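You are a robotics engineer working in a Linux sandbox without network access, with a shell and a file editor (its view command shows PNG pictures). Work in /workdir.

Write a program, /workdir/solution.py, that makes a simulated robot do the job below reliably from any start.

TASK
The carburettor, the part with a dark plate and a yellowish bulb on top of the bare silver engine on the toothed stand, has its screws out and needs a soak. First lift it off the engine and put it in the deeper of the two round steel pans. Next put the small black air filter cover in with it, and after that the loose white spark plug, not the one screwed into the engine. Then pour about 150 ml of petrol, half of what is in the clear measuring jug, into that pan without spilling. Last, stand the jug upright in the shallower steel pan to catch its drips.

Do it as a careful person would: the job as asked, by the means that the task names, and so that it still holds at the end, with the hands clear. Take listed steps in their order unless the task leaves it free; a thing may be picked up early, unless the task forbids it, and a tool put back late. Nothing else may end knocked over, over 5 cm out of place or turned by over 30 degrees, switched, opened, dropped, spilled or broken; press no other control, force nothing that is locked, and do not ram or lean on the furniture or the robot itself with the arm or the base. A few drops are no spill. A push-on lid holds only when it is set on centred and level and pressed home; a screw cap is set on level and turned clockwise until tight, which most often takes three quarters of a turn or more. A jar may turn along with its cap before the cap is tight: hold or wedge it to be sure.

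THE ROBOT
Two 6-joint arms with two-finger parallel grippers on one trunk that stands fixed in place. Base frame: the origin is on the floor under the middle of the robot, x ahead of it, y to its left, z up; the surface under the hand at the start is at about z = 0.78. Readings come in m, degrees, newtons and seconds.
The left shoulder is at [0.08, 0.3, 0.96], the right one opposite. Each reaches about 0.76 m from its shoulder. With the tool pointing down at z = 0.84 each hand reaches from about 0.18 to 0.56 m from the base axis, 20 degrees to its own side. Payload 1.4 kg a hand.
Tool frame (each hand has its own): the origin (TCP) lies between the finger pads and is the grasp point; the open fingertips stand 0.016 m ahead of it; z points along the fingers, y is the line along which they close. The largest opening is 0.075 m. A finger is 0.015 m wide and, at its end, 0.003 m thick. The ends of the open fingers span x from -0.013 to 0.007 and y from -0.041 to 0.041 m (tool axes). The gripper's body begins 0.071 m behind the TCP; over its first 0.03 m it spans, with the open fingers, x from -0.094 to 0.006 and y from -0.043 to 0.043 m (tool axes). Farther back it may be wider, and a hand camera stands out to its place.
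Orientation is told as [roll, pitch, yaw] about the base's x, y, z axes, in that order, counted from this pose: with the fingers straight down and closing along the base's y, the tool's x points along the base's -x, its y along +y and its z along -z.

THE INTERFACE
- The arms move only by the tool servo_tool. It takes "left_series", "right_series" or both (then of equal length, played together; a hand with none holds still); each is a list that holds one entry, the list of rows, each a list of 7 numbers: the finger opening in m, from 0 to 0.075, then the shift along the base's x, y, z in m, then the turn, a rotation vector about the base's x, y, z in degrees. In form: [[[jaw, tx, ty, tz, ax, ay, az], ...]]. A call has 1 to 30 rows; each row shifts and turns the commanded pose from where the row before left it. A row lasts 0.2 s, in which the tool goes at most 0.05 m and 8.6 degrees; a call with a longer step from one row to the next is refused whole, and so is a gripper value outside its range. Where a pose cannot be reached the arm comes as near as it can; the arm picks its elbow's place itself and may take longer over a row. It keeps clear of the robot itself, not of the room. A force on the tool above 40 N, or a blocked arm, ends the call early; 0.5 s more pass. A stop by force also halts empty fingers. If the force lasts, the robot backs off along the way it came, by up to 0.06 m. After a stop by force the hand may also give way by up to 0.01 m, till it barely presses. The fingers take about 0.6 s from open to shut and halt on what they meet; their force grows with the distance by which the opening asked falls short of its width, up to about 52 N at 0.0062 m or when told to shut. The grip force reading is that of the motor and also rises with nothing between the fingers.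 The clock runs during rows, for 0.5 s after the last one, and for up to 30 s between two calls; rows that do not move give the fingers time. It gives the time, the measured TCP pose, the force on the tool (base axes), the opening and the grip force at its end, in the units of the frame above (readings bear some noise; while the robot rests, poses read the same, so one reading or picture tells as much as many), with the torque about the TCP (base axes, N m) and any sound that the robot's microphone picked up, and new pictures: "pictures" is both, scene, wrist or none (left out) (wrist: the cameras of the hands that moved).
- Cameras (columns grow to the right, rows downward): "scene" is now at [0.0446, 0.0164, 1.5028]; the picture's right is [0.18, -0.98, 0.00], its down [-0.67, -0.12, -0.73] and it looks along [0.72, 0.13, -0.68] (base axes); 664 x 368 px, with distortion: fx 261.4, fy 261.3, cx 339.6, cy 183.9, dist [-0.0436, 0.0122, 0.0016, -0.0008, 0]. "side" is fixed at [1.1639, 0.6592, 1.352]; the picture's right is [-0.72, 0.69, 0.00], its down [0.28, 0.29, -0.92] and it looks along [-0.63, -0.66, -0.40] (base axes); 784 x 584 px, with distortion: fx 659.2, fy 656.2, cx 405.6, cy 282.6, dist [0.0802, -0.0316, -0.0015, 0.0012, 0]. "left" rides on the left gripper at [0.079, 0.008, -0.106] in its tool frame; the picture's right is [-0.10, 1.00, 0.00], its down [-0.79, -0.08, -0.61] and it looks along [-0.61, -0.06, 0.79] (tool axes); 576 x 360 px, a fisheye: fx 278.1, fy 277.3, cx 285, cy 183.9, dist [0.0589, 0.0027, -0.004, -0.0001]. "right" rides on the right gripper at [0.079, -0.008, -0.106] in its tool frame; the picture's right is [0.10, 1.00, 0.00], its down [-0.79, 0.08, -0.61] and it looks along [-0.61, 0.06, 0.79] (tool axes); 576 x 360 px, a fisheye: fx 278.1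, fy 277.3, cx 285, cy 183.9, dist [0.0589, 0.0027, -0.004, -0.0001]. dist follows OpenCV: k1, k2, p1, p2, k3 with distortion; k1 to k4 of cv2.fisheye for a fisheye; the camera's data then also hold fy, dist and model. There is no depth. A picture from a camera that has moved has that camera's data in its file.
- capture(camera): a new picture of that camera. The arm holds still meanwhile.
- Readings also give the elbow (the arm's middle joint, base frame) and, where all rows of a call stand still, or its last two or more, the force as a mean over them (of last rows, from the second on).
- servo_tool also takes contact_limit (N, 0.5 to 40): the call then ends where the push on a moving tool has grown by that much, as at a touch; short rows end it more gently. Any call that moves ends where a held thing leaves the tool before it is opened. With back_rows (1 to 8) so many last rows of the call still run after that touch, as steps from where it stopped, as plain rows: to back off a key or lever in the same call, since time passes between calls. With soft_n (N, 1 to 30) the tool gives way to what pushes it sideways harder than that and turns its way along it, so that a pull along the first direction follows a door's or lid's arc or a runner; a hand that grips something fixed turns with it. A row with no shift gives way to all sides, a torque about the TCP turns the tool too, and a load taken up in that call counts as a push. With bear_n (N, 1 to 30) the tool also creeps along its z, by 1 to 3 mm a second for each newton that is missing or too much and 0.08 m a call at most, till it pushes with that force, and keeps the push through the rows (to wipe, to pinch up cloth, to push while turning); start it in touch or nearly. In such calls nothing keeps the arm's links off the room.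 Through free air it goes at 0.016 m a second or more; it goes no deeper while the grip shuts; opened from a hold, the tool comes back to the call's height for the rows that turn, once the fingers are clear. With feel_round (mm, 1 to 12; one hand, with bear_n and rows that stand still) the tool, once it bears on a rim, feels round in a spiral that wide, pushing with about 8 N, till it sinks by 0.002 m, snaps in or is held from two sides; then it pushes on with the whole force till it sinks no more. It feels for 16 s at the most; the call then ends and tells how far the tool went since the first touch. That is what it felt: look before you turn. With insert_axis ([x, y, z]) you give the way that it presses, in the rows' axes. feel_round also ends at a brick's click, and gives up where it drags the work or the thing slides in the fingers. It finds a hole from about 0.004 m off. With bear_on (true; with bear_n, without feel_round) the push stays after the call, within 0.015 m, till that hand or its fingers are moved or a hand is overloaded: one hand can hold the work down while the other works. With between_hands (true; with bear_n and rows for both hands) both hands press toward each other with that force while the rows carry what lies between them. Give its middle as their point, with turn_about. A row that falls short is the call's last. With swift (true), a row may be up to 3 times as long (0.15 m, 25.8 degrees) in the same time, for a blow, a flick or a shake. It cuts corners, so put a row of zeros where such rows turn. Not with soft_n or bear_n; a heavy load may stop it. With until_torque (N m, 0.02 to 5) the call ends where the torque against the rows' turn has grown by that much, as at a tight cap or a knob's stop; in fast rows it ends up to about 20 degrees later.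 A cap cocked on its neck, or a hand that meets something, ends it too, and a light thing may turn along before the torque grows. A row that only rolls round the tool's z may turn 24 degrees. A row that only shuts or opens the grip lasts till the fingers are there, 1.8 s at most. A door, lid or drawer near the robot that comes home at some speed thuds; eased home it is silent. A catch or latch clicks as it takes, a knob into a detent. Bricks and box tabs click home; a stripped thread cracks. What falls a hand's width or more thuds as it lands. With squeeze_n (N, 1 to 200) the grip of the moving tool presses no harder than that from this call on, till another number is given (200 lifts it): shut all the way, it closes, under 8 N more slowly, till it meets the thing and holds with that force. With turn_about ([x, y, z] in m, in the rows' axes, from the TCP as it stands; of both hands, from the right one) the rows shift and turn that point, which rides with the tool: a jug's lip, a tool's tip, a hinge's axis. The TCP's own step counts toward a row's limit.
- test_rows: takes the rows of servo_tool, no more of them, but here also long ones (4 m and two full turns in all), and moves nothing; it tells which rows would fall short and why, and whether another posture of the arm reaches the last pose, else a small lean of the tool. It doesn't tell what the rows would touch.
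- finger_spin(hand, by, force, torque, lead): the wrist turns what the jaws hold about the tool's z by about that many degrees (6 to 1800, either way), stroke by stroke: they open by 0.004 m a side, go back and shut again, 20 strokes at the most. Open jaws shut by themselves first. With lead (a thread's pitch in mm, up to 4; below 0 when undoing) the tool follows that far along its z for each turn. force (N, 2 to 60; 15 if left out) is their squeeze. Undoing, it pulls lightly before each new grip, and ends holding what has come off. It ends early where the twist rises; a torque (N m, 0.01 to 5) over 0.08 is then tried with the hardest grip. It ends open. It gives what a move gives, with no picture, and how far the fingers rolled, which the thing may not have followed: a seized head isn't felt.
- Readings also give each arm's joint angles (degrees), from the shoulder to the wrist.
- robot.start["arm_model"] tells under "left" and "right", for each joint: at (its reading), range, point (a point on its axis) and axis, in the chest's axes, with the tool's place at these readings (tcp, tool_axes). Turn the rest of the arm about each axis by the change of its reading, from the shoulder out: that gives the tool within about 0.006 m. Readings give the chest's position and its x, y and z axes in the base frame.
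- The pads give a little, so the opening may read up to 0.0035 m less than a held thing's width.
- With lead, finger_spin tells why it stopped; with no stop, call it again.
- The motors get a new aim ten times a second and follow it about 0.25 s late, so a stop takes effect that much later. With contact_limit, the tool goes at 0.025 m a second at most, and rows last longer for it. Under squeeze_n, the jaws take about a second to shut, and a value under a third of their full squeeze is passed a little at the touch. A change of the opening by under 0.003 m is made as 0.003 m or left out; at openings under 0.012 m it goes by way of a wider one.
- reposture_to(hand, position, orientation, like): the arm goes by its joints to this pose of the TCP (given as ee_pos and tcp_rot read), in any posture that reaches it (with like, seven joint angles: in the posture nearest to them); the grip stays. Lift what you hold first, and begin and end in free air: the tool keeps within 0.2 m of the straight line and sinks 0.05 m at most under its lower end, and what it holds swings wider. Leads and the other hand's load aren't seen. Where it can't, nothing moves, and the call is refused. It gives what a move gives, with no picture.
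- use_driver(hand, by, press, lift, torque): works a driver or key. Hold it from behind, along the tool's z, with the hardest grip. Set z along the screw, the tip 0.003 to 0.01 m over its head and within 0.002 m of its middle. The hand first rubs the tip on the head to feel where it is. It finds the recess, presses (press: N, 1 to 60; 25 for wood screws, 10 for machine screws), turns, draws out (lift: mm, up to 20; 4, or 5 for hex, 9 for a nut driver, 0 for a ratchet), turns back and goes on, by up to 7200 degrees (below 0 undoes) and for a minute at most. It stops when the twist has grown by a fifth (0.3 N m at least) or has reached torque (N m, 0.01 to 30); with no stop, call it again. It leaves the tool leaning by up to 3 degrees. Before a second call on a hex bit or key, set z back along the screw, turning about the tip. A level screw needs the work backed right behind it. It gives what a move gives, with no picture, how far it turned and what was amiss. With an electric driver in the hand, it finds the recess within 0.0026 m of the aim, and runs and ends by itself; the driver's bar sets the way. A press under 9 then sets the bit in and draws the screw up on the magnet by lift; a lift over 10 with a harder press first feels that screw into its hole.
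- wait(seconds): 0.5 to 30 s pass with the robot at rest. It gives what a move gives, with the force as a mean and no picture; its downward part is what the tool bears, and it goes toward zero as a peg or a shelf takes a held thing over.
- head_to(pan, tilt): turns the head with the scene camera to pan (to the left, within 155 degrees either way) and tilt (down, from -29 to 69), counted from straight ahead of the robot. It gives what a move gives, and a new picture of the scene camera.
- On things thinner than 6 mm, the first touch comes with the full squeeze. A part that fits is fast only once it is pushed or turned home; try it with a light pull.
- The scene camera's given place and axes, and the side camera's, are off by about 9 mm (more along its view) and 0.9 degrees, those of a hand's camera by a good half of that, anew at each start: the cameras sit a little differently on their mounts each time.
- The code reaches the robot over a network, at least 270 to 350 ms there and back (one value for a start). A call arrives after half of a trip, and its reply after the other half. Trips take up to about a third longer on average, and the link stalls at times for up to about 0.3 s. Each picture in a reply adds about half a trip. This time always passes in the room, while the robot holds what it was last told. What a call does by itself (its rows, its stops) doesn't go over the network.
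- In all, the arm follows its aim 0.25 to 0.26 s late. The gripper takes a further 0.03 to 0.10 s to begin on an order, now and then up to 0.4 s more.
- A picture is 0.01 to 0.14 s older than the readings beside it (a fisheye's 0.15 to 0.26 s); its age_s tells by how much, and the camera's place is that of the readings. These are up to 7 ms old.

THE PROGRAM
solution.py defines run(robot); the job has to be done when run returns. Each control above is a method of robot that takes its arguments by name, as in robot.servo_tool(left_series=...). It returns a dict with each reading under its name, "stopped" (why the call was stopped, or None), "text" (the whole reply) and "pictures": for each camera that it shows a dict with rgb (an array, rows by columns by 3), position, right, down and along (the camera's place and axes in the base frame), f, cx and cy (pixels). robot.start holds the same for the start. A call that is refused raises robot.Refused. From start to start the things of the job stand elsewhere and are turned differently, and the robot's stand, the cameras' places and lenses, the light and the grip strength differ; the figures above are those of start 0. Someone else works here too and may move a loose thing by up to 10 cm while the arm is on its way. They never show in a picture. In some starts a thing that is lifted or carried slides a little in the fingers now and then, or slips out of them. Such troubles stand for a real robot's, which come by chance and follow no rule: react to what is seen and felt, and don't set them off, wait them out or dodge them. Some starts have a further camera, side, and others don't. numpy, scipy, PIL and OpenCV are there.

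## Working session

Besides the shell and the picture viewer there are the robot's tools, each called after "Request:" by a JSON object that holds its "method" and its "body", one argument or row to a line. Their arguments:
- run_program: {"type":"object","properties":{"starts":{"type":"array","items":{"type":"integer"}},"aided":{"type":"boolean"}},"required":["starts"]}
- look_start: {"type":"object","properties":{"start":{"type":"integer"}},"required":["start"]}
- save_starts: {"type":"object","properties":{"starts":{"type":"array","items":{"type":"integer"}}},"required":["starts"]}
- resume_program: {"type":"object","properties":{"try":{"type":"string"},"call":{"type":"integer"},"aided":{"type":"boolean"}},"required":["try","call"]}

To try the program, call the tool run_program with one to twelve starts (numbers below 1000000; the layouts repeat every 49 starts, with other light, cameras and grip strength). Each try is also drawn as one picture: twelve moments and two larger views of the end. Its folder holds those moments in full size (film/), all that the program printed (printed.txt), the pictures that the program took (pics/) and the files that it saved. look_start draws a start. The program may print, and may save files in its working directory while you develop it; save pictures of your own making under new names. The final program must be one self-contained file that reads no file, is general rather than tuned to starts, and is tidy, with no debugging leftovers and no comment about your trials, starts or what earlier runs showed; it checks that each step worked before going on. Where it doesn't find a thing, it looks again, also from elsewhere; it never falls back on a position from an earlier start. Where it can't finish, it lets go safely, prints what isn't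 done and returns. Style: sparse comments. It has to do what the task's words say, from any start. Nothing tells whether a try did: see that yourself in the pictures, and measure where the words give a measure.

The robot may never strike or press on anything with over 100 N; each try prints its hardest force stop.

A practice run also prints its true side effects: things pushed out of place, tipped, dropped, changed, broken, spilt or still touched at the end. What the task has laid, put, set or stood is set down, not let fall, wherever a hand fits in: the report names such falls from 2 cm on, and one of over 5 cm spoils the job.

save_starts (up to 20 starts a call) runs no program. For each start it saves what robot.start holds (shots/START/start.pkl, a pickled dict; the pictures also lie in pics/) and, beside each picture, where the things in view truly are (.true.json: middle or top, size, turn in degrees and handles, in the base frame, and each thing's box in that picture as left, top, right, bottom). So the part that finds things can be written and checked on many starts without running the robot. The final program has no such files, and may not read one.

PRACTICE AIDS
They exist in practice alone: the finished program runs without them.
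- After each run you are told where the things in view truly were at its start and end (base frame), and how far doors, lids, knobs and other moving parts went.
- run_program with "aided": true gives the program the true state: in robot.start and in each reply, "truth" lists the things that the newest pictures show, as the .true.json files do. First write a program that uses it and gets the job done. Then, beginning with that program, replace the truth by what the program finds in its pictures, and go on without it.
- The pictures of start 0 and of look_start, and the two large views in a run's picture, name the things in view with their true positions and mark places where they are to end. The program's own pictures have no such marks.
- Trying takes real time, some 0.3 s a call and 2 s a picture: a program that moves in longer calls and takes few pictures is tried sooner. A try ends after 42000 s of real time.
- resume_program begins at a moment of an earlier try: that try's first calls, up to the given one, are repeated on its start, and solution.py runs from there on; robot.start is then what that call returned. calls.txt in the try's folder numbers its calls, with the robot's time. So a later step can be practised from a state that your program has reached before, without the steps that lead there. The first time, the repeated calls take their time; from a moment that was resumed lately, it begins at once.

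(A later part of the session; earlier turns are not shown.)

```bash
cd /workdir && cat exp/base.py exp/e8.py exp/wrap.py tools/build.py tools/logio.py
```

```text
ENGINE=[('box',(-0.061,-0.088,0.14),(0.058,0.072,0.245)),('box',(-0.045,-0.06,0.14),(0.05,0.06,0.268)),('rod',(0.016,0.06,0.19),(0.016,0.10,0.19),0.012),
 ('rod',(-0.021,0.07,0.238),(-0.098,0.031,0.228),0.008),('rod',(-0.098,0.031,0.228),(-0.144,-0.025,0.164),0.008)]
STAND=[('drum',0.095,(0.125,0.145)),('wall',(0.06,0.13),(0.105,0.0),0.014)]
NAMES={'carb':'carburettor','cover':'air filter cover','plug':'new spark plug','tin':'steel wash tin','dish':'screw dish','jug':'measuring jug'}
def TP(n):
    t=TRUTH[NAMES[n]]; T=pose(rot_z(t['yaw']),t['centre'][:2]+[t['foot_top_z'][0]])
    return T@pose(p=[-0.017,0,0]) if n=='jug' else T
def tell(*ns):
    print('   ',*[f"{n} {t['centre']} {t['yaw']:.0f} {t['tilt']:.0f} {t['foot_top_z'][0]}" for n in ns for t in [TRUTH[NAMES[n]]]])
def aided_world():
    w=World(); E=TP('carb'); E[2,3]=BENCH
    w.things['engine']=(E,ENGINE); w.things['stand']=(E@pose(p=[0.01,0.005,0]),STAND)
    w.things['carb']=(TP('carb'),[('box',(-0.04,-0.055,0),(0.05,0.055,0.038))])
    w.things['tin']=(TP('tin'),[('wall',(0.0735,0.003),(0.080,0.054),0.0035)])
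    w.things['dish']=(TP('dish'),[('wall',(0.067,0.003),(0.073,0.040),0.002)])
    w.things['jug']=(TP('jug'),[('drum',0.062,(0,0.145)),('box',(-0.072,-0.012,0.02),(0.104,0.012,0.145))])
    w.things['cover']=(TP('cover'),[('box',(-0.032,-0.041,0),(0.032,0.041,0.027))])
    w.things['plug']=(TP('plug'),[('drum',0.025,(0,0.02))])
    w.edge=TP('carb')[0,3]-0.222
    return w
SURVEY=[(25,0.42,0.99,0,8,0),(35,0.47,0.97,10,8,70),(20,0.50,1.03,0,28,-10),(30,0.38,1.0,-25,12,-70),(45,0.44,0.94,-15,0,30),(22,0.40,1.02,25,18,40),(28,0.42,0.97,-10,20,-45),(15,0.36,0.98,0,35,0)]
PARK={'left':pose(tool_axes(60,10),[0.2,0.52,1.03]),'right':pose(tool_axes(-60,10),[0.2,-0.52,1.03])}
def shoot(a,name):
    s=a.shoot(False); NOTES.append((name,len(LOG)-1)); return s
def startup(robot):
    g=Rig(robot); w=aided_world()
    for a in(g.left,g.right):
        a.send(a.rows(a.read,[shifted(a.read,[-0.01,0,max(0.03,1.01-a.read[2,3])])],0.035,6)); w.travel(a,PARK[a.side])
    g.cal.overview=g.head_view(0,52); w=aided_world()
    for a,sg in((g.left,1),(g.right,-1)):
        for az,r,z,daz,lean,roll in SURVEY:
            if sg<0: az-=25
            for dz,dl in((0,0),(0,6),(0.03,12),(0.06,20)):
                T=pose(tool_axes(sg*(az+daz),lean+dl,sg*roll),np.r_[a.foot[:2],z+dz]+heading(sg*az)*r); q=g.cal.joints_for(a.side,T)
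                if a.chain.room(q)>2 and w.clearance(a,q)[0]>0.045 and w.travel(a,T):
                    g.cal.shots[a.side].append(shoot(a,'survey')); break
        w.travel(a,PARK[a.side])
    print(g.cal.solve())
    return g,aided_world()
def best(w,a,cands,opening=None,skip=(),minroom=4,mingap=0.002,label=''):
    out=None
    if not cands: return None
    Q=a.cal.joints_for(a.side,np.array([c[1] for c in cands])); R=a.chain.room(Q).min(1); cost=np.array([c[0] for c in cands])+np.maximum(0,20-R)*0.5
    for k in np.argsort(cost):
        if R[k]<minroom: continue
        if out is not None and cost[k]>out[0]: break
        c=w.clearance(a,Q[k],opening,skip=skip).min()
        if c<mingap: continue
        t=cost[k]+max(0,0.02-c)*400
        if out is None or t<out[0]: out=(t,cands[k][2])
    if out is None: print(label,'no best')
    return None if out is None else out[1]
def back(T,d): return T@pose(p=[0,0,-d])
def err(a,T): d=inv(T)@a.tool; return (d[:3,3]*1e3).round(1),np.degrees(rotvec(d[:3,:3])).round(1)
PLATE=np.array([(-0.0395,-0.033),(-0.037,-0.039),(-0.031,-0.0415),(0.014,-0.0415),(0.020,-0.039),(0.0225,-0.033),(0.0225,0.030),(0.020,0.037),(0.014,0.040),(0.002,0.040),(-0.008,0.036),(-0.030,0.016),(-0.0395,0.004)])
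COV=np.array([(0.017,-0.041),(0.021,-0.036),(0.029,0),(0.032,0.02),(0.032,0.040),(-0.032,0.040),(-0.032,0.02),(-0.029,0),(-0.021,-0.036),(-0.017,-0.041)])
SOL={'carb':[('prism',PLATE,(0.029,0.037)),('box',(-0.01,-0.008,0),(0.0345,0.04,0.03)),('box',(0.033,0.004,0.006),(0.054,0.022,0.024)),('box',(-0.012,-0.058,0.02),(0.002,-0.04,0.034)),('box',(0.005,0.03,0.005),(0.039,0.05,0.025))],
 'cover':[('prism',COV,(0,0.014)),('box',(-0.0175,-0.03,0),(0.0175,0.04,0.026))],
 'plug':[('box',(-0.0235,-0.0095,0),(0.0235,0.0095,0.019))]}
def skin(solids,cell=0.005):
    u=np.arange(-0.11,0.111,cell/2); P=np.stack(np.meshgrid(u,u,np.arange(0,0.15,cell/2),indexing='ij'),-1).reshape(-1,3)
    d=np.min([solid_distance(s,P) for s in solids],0); P=P[(d<=1e-4)&(d>-cell/2)]
    return P[np.unique(np.round(P/cell/1.4).astype(int),axis=0,return_index=True)[1]]
def hull(P):
    from scipy.spatial import ConvexHull
    return P[ConvexHull(P).vertices]
def fingers(op):
    out=[]
    for part in finger_outline(op)[:2]:
        a,b=np.triu_indices(len(part),1); out+=[part]+[part[a]+s*(part[b]-part[a]) for s in(0.2,0.4,0.6,0.8)]
    P=np.vstack(out); return P[np.unique(np.round(P/0.006).astype(int),axis=0,return_index=True)[1]]
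CARB_AT=[0.006,-0.008,0]; COVER_AT=[0.006,-0.002,0]
def stow(w,a,n,H,opening):
    tin=w.things['tin'][0][:3,3]; cell=0.002; top=w.relief(tin,0.14,cell); top=ndimage.grey_dilation(top,footprint=np.hypot(*np.mgrid[-3:4,-3:4])<(1.6 if n=='plug' else 3.2))
    body=apply(H,skin(SOL[n])); mid=body.mean(0); P=np.vstack([body,fingers(opening)])-mid; C=[]
    u=np.arange(-0.06,0.061,0.003); XY=np.stack(np.meshgrid(u,u),-1).reshape(-1,2); XY=XY[np.hypot(*XY.T)<0.06]
    tilts=[(0,0)] if n=='carb' else [(x,y) for x in(0,-12,12,-25,25,-40,40) for y in(0,-12,12,-25,25,-40,40)]
    Rs=[(np.hypot(*t),rot_z(yaw)@rot(np.radians(t+(0,)))@H[:3,:3].T) for yaw in range(0,360,10 if n=='carb' else 20) for t in tilts]
    room=a.chain.room(a.cal.joints_for(a.side,np.array([pose(R,tin+UP*0.05) for t,R in Rs])))
    for (t,R),r in zip(Rs,room):
        if r<3 or R[2,2]>-0.5: continue
        Q=P@R.T; ij=np.clip(np.round((Q[None,:,:2]+XY[:,None]+0.14)/cell).astype(int),0,len(top)-1)
        z=(top[ij[...,0],ij[...,1]]-Q[:,2]).max(1)+0.003; cost=z-BENCH+0.0002*t*(n=='cover')
        M=R@H[:3,:3]; at=XY+(R@(H[:3,3]-mid))[:2]
        if n=='carb': cost=cost+0.5*np.linalg.norm(at-(M@CARB_AT)[:2],axis=1)+0.00015*abs(wrap(bearing(M[:,1])+80))
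        if n=='cover': cost=cost+0.5*np.linalg.norm(at+tin[:2]-apply(w.things['carb'][0],COVER_AT)[:2],axis=1)+0.01*abs(M[:,0]@w.things['carb'][0][:3,1])
        for k in np.argsort(cost)[:2]:
            T=pose(R,np.r_[tin[:2]+XY[k],z[k]]-R@mid); C.append((cost[k]*1000,[T,shifted(T,UP*0.07)],(T,(M.T@np.r_[at[k],0])[:2] if n=='carb' else apply(inv(w.things['carb'][0]),np.r_[at[k]+tin[:2],0])[:2],z[k]-BENCH)))
    C.sort(key=lambda c:c[0]); a.held=None
    T,xy,z=best(w,a,C[:200],opening,mingap=0.0,label='stow'); pass
    a.held=hull(body); return T
class Slip(Exception): pass
def stop(r):
    if r and 'left the tool' in r: raise Slip()
    if r: raise Trouble(r)
def go(w,a,T,m=0.025):
    p=w.route(a,a.cal.joints_for(a.side,T),m)
    if p is not None and a.held is not None: print('   zmax',a.chain.forward(p)[:,2,3].max().round(2),len(p))
    stop('no route' if p is None else a.play(p))
def pick(w,a,n,G,opening,up=0.05,force=200,far=0.09,deep=0):
    a.grip(opening)
    for k in range(3):
        T=TP(n); go(w,a,back(T@G,far),0.02); shoot(a,n)
        if gap(T,TP(n))[0]<0.005:
            stop(a.slide(back(T@G,0.04+deep))); a.settle(back(T@G,0.04+deep),0.0015,0.6,4); shoot(a,n)
            if gap(T,TP(n))[0]<0.005: break
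        print('MOVED',n,'hand',(a.tool[:3,3]-T[:3,3]).round(3)); a.slide(back(T@G,far)); w.things[n]=(TP(n),w.things[n][1]); return None
    if deep: stop(a.slide(back(T@G,deep),0.006)); shoot(a,n); a.grip(0.022)
    stop(a.slide(T@G,0.006)); a.settle(T@G,0.0015,0.7,6); shoot(a,n+' at')
    a.grip(0,squeeze_n=force); a.rig.call('wait',seconds=0.6); print(n,a.width,a.rig.now['time'])
    H=inv(a.tool)@T; del w.things[n]
    stop(a.slide(shifted(a.tool,UP*up),0.008)); shoot(a,n+' held'); inhand(a,n,H)
    return H
def inhand(a,n,H):
    t=TRUTH[NAMES[n]]; c=apply(a.tool@H,[0.017*(n=='jug'),0,{'carb':0.018,'cover':0.013,'plug':0.009,'jug':0.072}[n]])
    d=(np.array(t['centre'])-c)*1e3
    if np.linalg.norm(d)>9: print('    off',d.round(0),'tilt',t['tilt'],'w',a.width)
def put(w,a,n,H,opening):
    for k in range(3):
        T=stow(w,a,n,H,opening); go(w,a,shifted(T,UP*0.07))
        a.settle(shifted(T,UP*0.07),0.002,0.6,3); shoot(a,n+' held'); a.rig.head_view(); inhand(a,n,H)
        D=TP('tin')@inv(w.things['tin'][0])
        if gap(TP('tin'),w.things['tin'][0])[0]<0.004: break
        print('MOVED tin')
        for m in ['tin']+list(SOL)[:list(SOL).index(n)]: w.things[m]=(D@w.things[m][0],w.things[m][1])
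    stop(a.slide(shifted(T,UP*0.02),0.01)); a.settle(shifted(T,UP*0.02),0.0015,0.6,3)
    stop(a.slide(T,0.004)); a.settle(T,0.002,0.8,2)
    a.grip(opening); a.held=None; w.things[n]=(T@H,SOL[n])
    a.slide(shifted(T,UP*0.08),0.008); shoot(a,n+' in')
    tin=TP('tin')[:3,3]
    for daz,lean in((0,20),(0,28),(0,36)):
        T=aimed(tin+UP*0.02,0.22,bearing(tin-a.foot)+daz,lean); q=a.cal.joints_for('left',T)
        if a.chain.room(q)>2 and w.clearance(a,q)[0]>0.02 and w.travel(a,T,0.02): shoot(a,n+' in'); break
    tell(n)
def grasp_for(w,a,n,op):
    P=TP(n); tin=TP('tin')[:3,3]; b=bearing(tin-a.foot); C=[]
    if n=='carb':
        for L in(35,40,45,50,55):
            G=pose(tool_axes(90,L),[-0.0085,-0.023,0.034])
            for az in np.arange(-50,51,10)+b:
                Q=pose(rot_z(az-90),tin+UP*0.007); C.append((abs(L-40)*0.3+abs(az+70)*0.05,[P@G,back(P@G,0.09),Q@G,shifted(Q@G,UP*0.09)],G))
        return best(w,a,C,op,skip=['carb','engine'],mingap=-0.003,label=n)
    need=next((L for L in range(30,60,5) if a.chain.room(a.cal.joints_for('left',pose(tool_axes(b,L),tin+UP*0.06)))>20),55)
    for flip in(0,180):
        for L in range(0,56,5):
            for t in(0,-5,5,-9,9):
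                for d in(0,-12,12):
                    az=d+(90 if n=='cover' else 0); R=rot(heading(az)*math.radians(t))@tool_axes(az+flip,L)
                    low=(np.array([[x,y,0.016] for x in(-0.002,0.007) for y in(-op/2,op/2)])@R.T)[:,2].min()
                    G=pose(R,np.r_[np.array((0,0.004) if n=='cover' else (0.004,0))-(R@[0.002,0,0.008])[:2],0.003-low])
                    C.append((abs(L-need)*0.25+abs(t)*0.6+abs(d)*0.4,[P@G,back(P@G,0.09),shifted(P@G,UP*0.04)],(G,L,t,d)))
    r=best(w,a,C,op,skip=[n,'bench'],mingap=0.002,label=n); print('   grasp',r and r[1:]); return r and r[0]
def left_part(g,w):
    a=g.left
    for n in SOL: w.things[n]=(TP(n),SOL[n])
    w.things['tin'][1].append(('drum',0.072,(0,0.004)))
    for n,op,opin in(('carb',0.075,0.072),('cover',0.075,0.07),('plug',0.04,0.027)):
        for attempt in range(4):
            try:
                w.things[n]=(TP(n),SOL[n]); G=grasp_for(w,a,n,op)
                if G is None: break
                H=pick(w,a,n,G,op)
                if H is None: continue
                put(w,a,n,H,opin); break
            except Slip:
                print('SLIP',n,'t',g.now['time'],'tcp',a.tool[:3,3].round(3)); a.held=None; a.grip(0.075); g.call('wait',seconds=1); w.travel(a,PARK['left']); g.head_view(); tell(n)
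                t=TRUTH[NAMES[n]]; c=np.array(t['centre']); w.things[n]=(pose(p=c),[('drum',0.05,(-0.03,0.04))])
                for daz in(-40,0,40):
                    T=best(w,a,[(abs(L-15)*0.2+f*20,[T],T) for L in range(0,45,8) for f in(0.2,0.25,0.32) for T in[aimed(c,f,bearing(c-a.foot)+daz,L)]],mingap=0.02)
                    if T is not None and w.travel(a,T,0.02): shoot(a,n+' lost')
                if abs(t['tilt']-90*(n=='plug'))>15 or t['centre'][2]<0.7: break
    w.travel(a,PARK['left']); g.head_view()
SP=np.array([-0.0695,0,0.145]); ang=np.linspace(0,2*np.pi,12,endpoint=False)
JP=np.vstack([np.c_[r*np.cos(ang),r*np.sin(ang),0*ang+z] for r,z in((0.047,0),(0.051,0.04),(0.055,0.09),(0.06,0.145))]+[[SP,[0.1,0,0.025]]])
a48=np.linspace(0,2*np.pi,36,endpoint=False)
JD=np.vstack([np.c_[r*np.cos(a48),r*np.sin(a48),0*a48+z] for z in np.linspace(0,0.145,20) for r in[0.047+0.013*z/0.145]]+[[SP]])
def tilt(w,tin,az,th):
    R=rot_z(az+180)@rot([0,-np.radians(th),0]); T=pose(R,np.r_[tin[:2],BENCH+0.25]-heading(az)*0.046-R@SP)
    for _ in range(12): T[2,3]-=w.distance(apply(T,JD),['jug','engine','stand','trunk','dish','plug','carb']).min()-0.012-0.01*max(0,1-th/40)
    return T
def follow(a,Ts,step,turn):
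    stop(a.play(a.cal.joints_for(a.side,np.array(Ts)),step,turn))
def right_part(g,w):
    a=g.right; G=pose(tool_axes(90,60),[0.0955,0.01,0.062])
    def graspable(P):
        q=a.cal.joints_for('right',np.array([P@G,back(P@G,0.08),shifted(P@G,UP*0.08)])); r=a.chain.room(q).min()
        return r if r>8 and w.clearance(a,q,0.03,skip=['jug']).min()>0.01 else -1
    for stage in range(4):
        P=TP('jug')
        if graspable(P)>0: break
        D=np.arange(-240,241,10); good=np.array([graspable(P@pose(rot_z(d))) for d in D]); good=ndimage.minimum_filter1d(good,3); bst=None
        for phi in(-130,-110,-90,-70,-50,50,70,90,110,130):
            for flip in(90,-90):
                for lean in(0,10,20,30):
                    Gp=pose(rot(heading(phi+90)*math.radians(5))@tool_axes(phi+flip,lean),heading(phi)*0.058+UP*0.137)
                    q=a.cal.joints_for('right',np.array([shifted(P@pose(rot_z(d))@Gp,UP*0.05) for d in D])); room=a.chain.room(q); lab=ndimage.label(room>4)[0]
                    if not lab[24]: continue
                    for k in np.nonzero(lab==lab[24])[0]:
                        lack=np.abs(D[good>0]-D[k]).min(); cost=lack+0.03*abs(D[k])-0.3*min(good[k],30)-0.3*min(room[min(k,24):max(k,24)+1].min(),15)+0.1*lean
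                        if bst is None or cost<bst[0]: bst=(cost,Gp,D[k],phi,flip,lean,lack)
        print('turn',*bst[2:]); Gp,d=bst[1:3]; sol=w.things['jug'][1]
        H=pick(w,a,'jug',Gp,0.04,up=0.02,far=0.06)
        if H is None: continue
        follow(a,[shifted(P@pose(rot_z(s))@Gp,UP*0.018) for s in np.linspace(0,d,abs(d)//4+2)[1:]],0.02,4.5); shoot(a,'jug held')
        T=P@pose(rot_z(d))@Gp; a.slide(T,0.004); a.settle(T,0.002,0.8,3); a.grip(0.03); a.slide(back(T,0.06)); shoot(a,'jug'); tell('jug'); w.things['jug']=(TP('jug'),sol)
    P=TP('jug'); tin=TP('tin')[:3,3]; dish=TP('dish')[:3,3]
    H=pick(w,a,'jug',G,0.04,up=0.085,far=0.08,deep=0.02)
    if H is None: return right_part(g,w)
    Hi=pose(rot([0,np.radians(2.5),0]),G[:3,3])@pose(G[:3,:3]); H=inv(Hi); a.held=apply(H,JP)
    az=best(w,a,[(abs(az-110)*0.1,[tilt(w,tin,az,th)@Hi for th in(0,20,40,55,65,72,80)],az) for az in range(60,181,10)],mingap=0.002,label='pour'); print('   az',az)
    follow(a,line(a.tool,tilt(w,tin,az,0)@Hi),0.015,4); a.settle(tilt(w,tin,az,0)@Hi,0.002,0.6,3); shoot(a,'jug held'); g.head_view(); inhand(a,'jug',H)
    if gap(TP('tin'),w.things['tin'][0])[0]>0.004: print('MOVED tin'); tin=TP('tin')[:3,3]; w.things['tin']=(TP('tin'),w.things['tin'][1])
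    follow(a,[tilt(w,tin,az,th)@Hi for th in np.arange(3,37,3)],0.02,3); shoot(a,'jug tilted'); g.head_view(); inhand(a,'jug',H)
    print('   tilt est',round(math.degrees(math.acos((a.tool@H)[2,2])),1),TRUTH[NAMES['jug']]['tilt'],a.width)
    follow(a,[tilt(w,tin,az,th)@Hi for th in np.arange(33,-1,-3)],0.02,3); g.call('wait',seconds=2); shoot(a,'jug held')
    for k in range(2):
        dish=TP('dish')[:3,3]; w.things['dish']=(TP('dish'),w.things['dish'][1]); o=unit((dish-a.foot)*[1,1,0])
        D=best(w,a,[(t,[shifted(D,UP*z) for z in(0.002,0.07)],D) for y in range(-200,20,5) for t in(0,5,10,14) for D in [pose(rot(np.cross(o,UP)*math.radians(t))@rot_z(y),dish+UP*(0.016+0.047*math.sin(math.radians(t)))-o*0.0008*t)@Hi]],mingap=-0.002,minroom=1,label='dish')
        follow(a,line(a.tool,shifted(D,UP*0.07)),0.015,4); a.settle(shifted(D,UP*0.07),0.002,0.6,3); shoot(a,'jug held'); g.head_view(); inhand(a,'jug',H)
        if np.linalg.norm(TP('dish')[:3,3]-dish)<0.004: break
        print('MOVED dish')
    a.slide(D,0.005); a.settle(D,0.002,0.8,3); shoot(a,'jug held'); a.grip(0.024); a.held=None; a.slide(back(D,0.08),0.008); shoot(a,'jug in'); tell('jug')
    w.things['jug']=(TP('jug'),[('drum',0.062,(0,0.145)),('box',(-0.072,-0.012,0.02),(0.104,0.012,0.145))]); w.travel(a,PARK['right']); g.head_view()
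def main(robot):
    g,w=startup(robot)
    for f in(left_part,right_part):
        try: f(g,w)
        except (Trouble,Slip) as e:
            print('TROUBLE',repr(e),g.now['time']); a=g.left if f is left_part else g.right; a.held=None; a.grip(0.075); a.slide(shifted(a.tool,UP*0.05)); w.travel(a,PARK[a.side]); g.head_view()
import pickle, traceback
np.set_printoptions(precision=4,suppress=True,linewidth=170)
LOG=[]; TRUTH={}; NOTES=[]
class Spy:
    def __init__(s,r):
        s.r=r; s.start=r.start; s.Refused=r.Refused; LOG.append(('start',{},r.start)); s.upd(r.start)
    def upd(s,o):
        for t in o.get('truth') or []: TRUTH[t['name']]=t
    def __getattr__(s,n):
        f=getattr(s.r,n)
        def g(**kw):
            o=f(**kw); o['real']=time.time(); LOG.append((n,kw,o)); s.upd(o)
            if o.get('stopped'): print(f'   [{len(LOG)-1}] stopped:',o['stopped'][:200])
            return o
        return g
_run=globals().get('run')
def run(robot):
    t=time.process_time(); t0=time.time()
    try: (globals().get('main') or _run)(Spy(robot))
    except Exception: print(traceback.format_exc())
    finally:
        P=[p for n,k,o in LOG for p in (o.get('pictures') or {}).values()]; B=[cv2.imencode('.png',np.asarray(p.pop('rgb'),np.uint8))[1] for p in P]
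        for i in range(0,len(B),40): pickle.dump(B[i:i+40],open(f'img{i//40}.pkl','wb'))
        pickle.dump(LOG,open('log.pkl','wb')); pickle.dump(NOTES,open('notes.pkl','wb')); print('cpu',round(time.process_time()-t),'real',round(time.time()-t0))
import sys,re,glob
def body(f):
    return ''.join(l for l in open(f) if not re.match(r'from [a-z]_\w+ import \*',l)).strip('\n')
parts=[body(f) for f in sorted(glob.glob('/workdir/src/[a-z]_*.py'))]
if len(sys.argv)>1:
    parts.append(body('/workdir/exp/wrap.py'))
    parts+=[body(f'/workdir/exp/{n}.py') for n in sys.argv[1:] if n!='log']
open('/workdir/solution.py','w').write('\n\n\n'.join(parts)+'\n')
import pickle,os,cv2
def load(run):
    d=f'/workdir/runs/{run}/'; log=pickle.load(open(d+'log.pkl','rb')); B=[]; i=0
    while os.path.exists(d+f'img{i}.pkl'): B+=pickle.load(open(d+f'img{i}.pkl','rb')); i+=1
    for p,b in zip([p for n,k,o in log for p in (o.get('pictures') or {}).values()],B): p['rgb']=cv2.imdecode(b,1)
    return log
```

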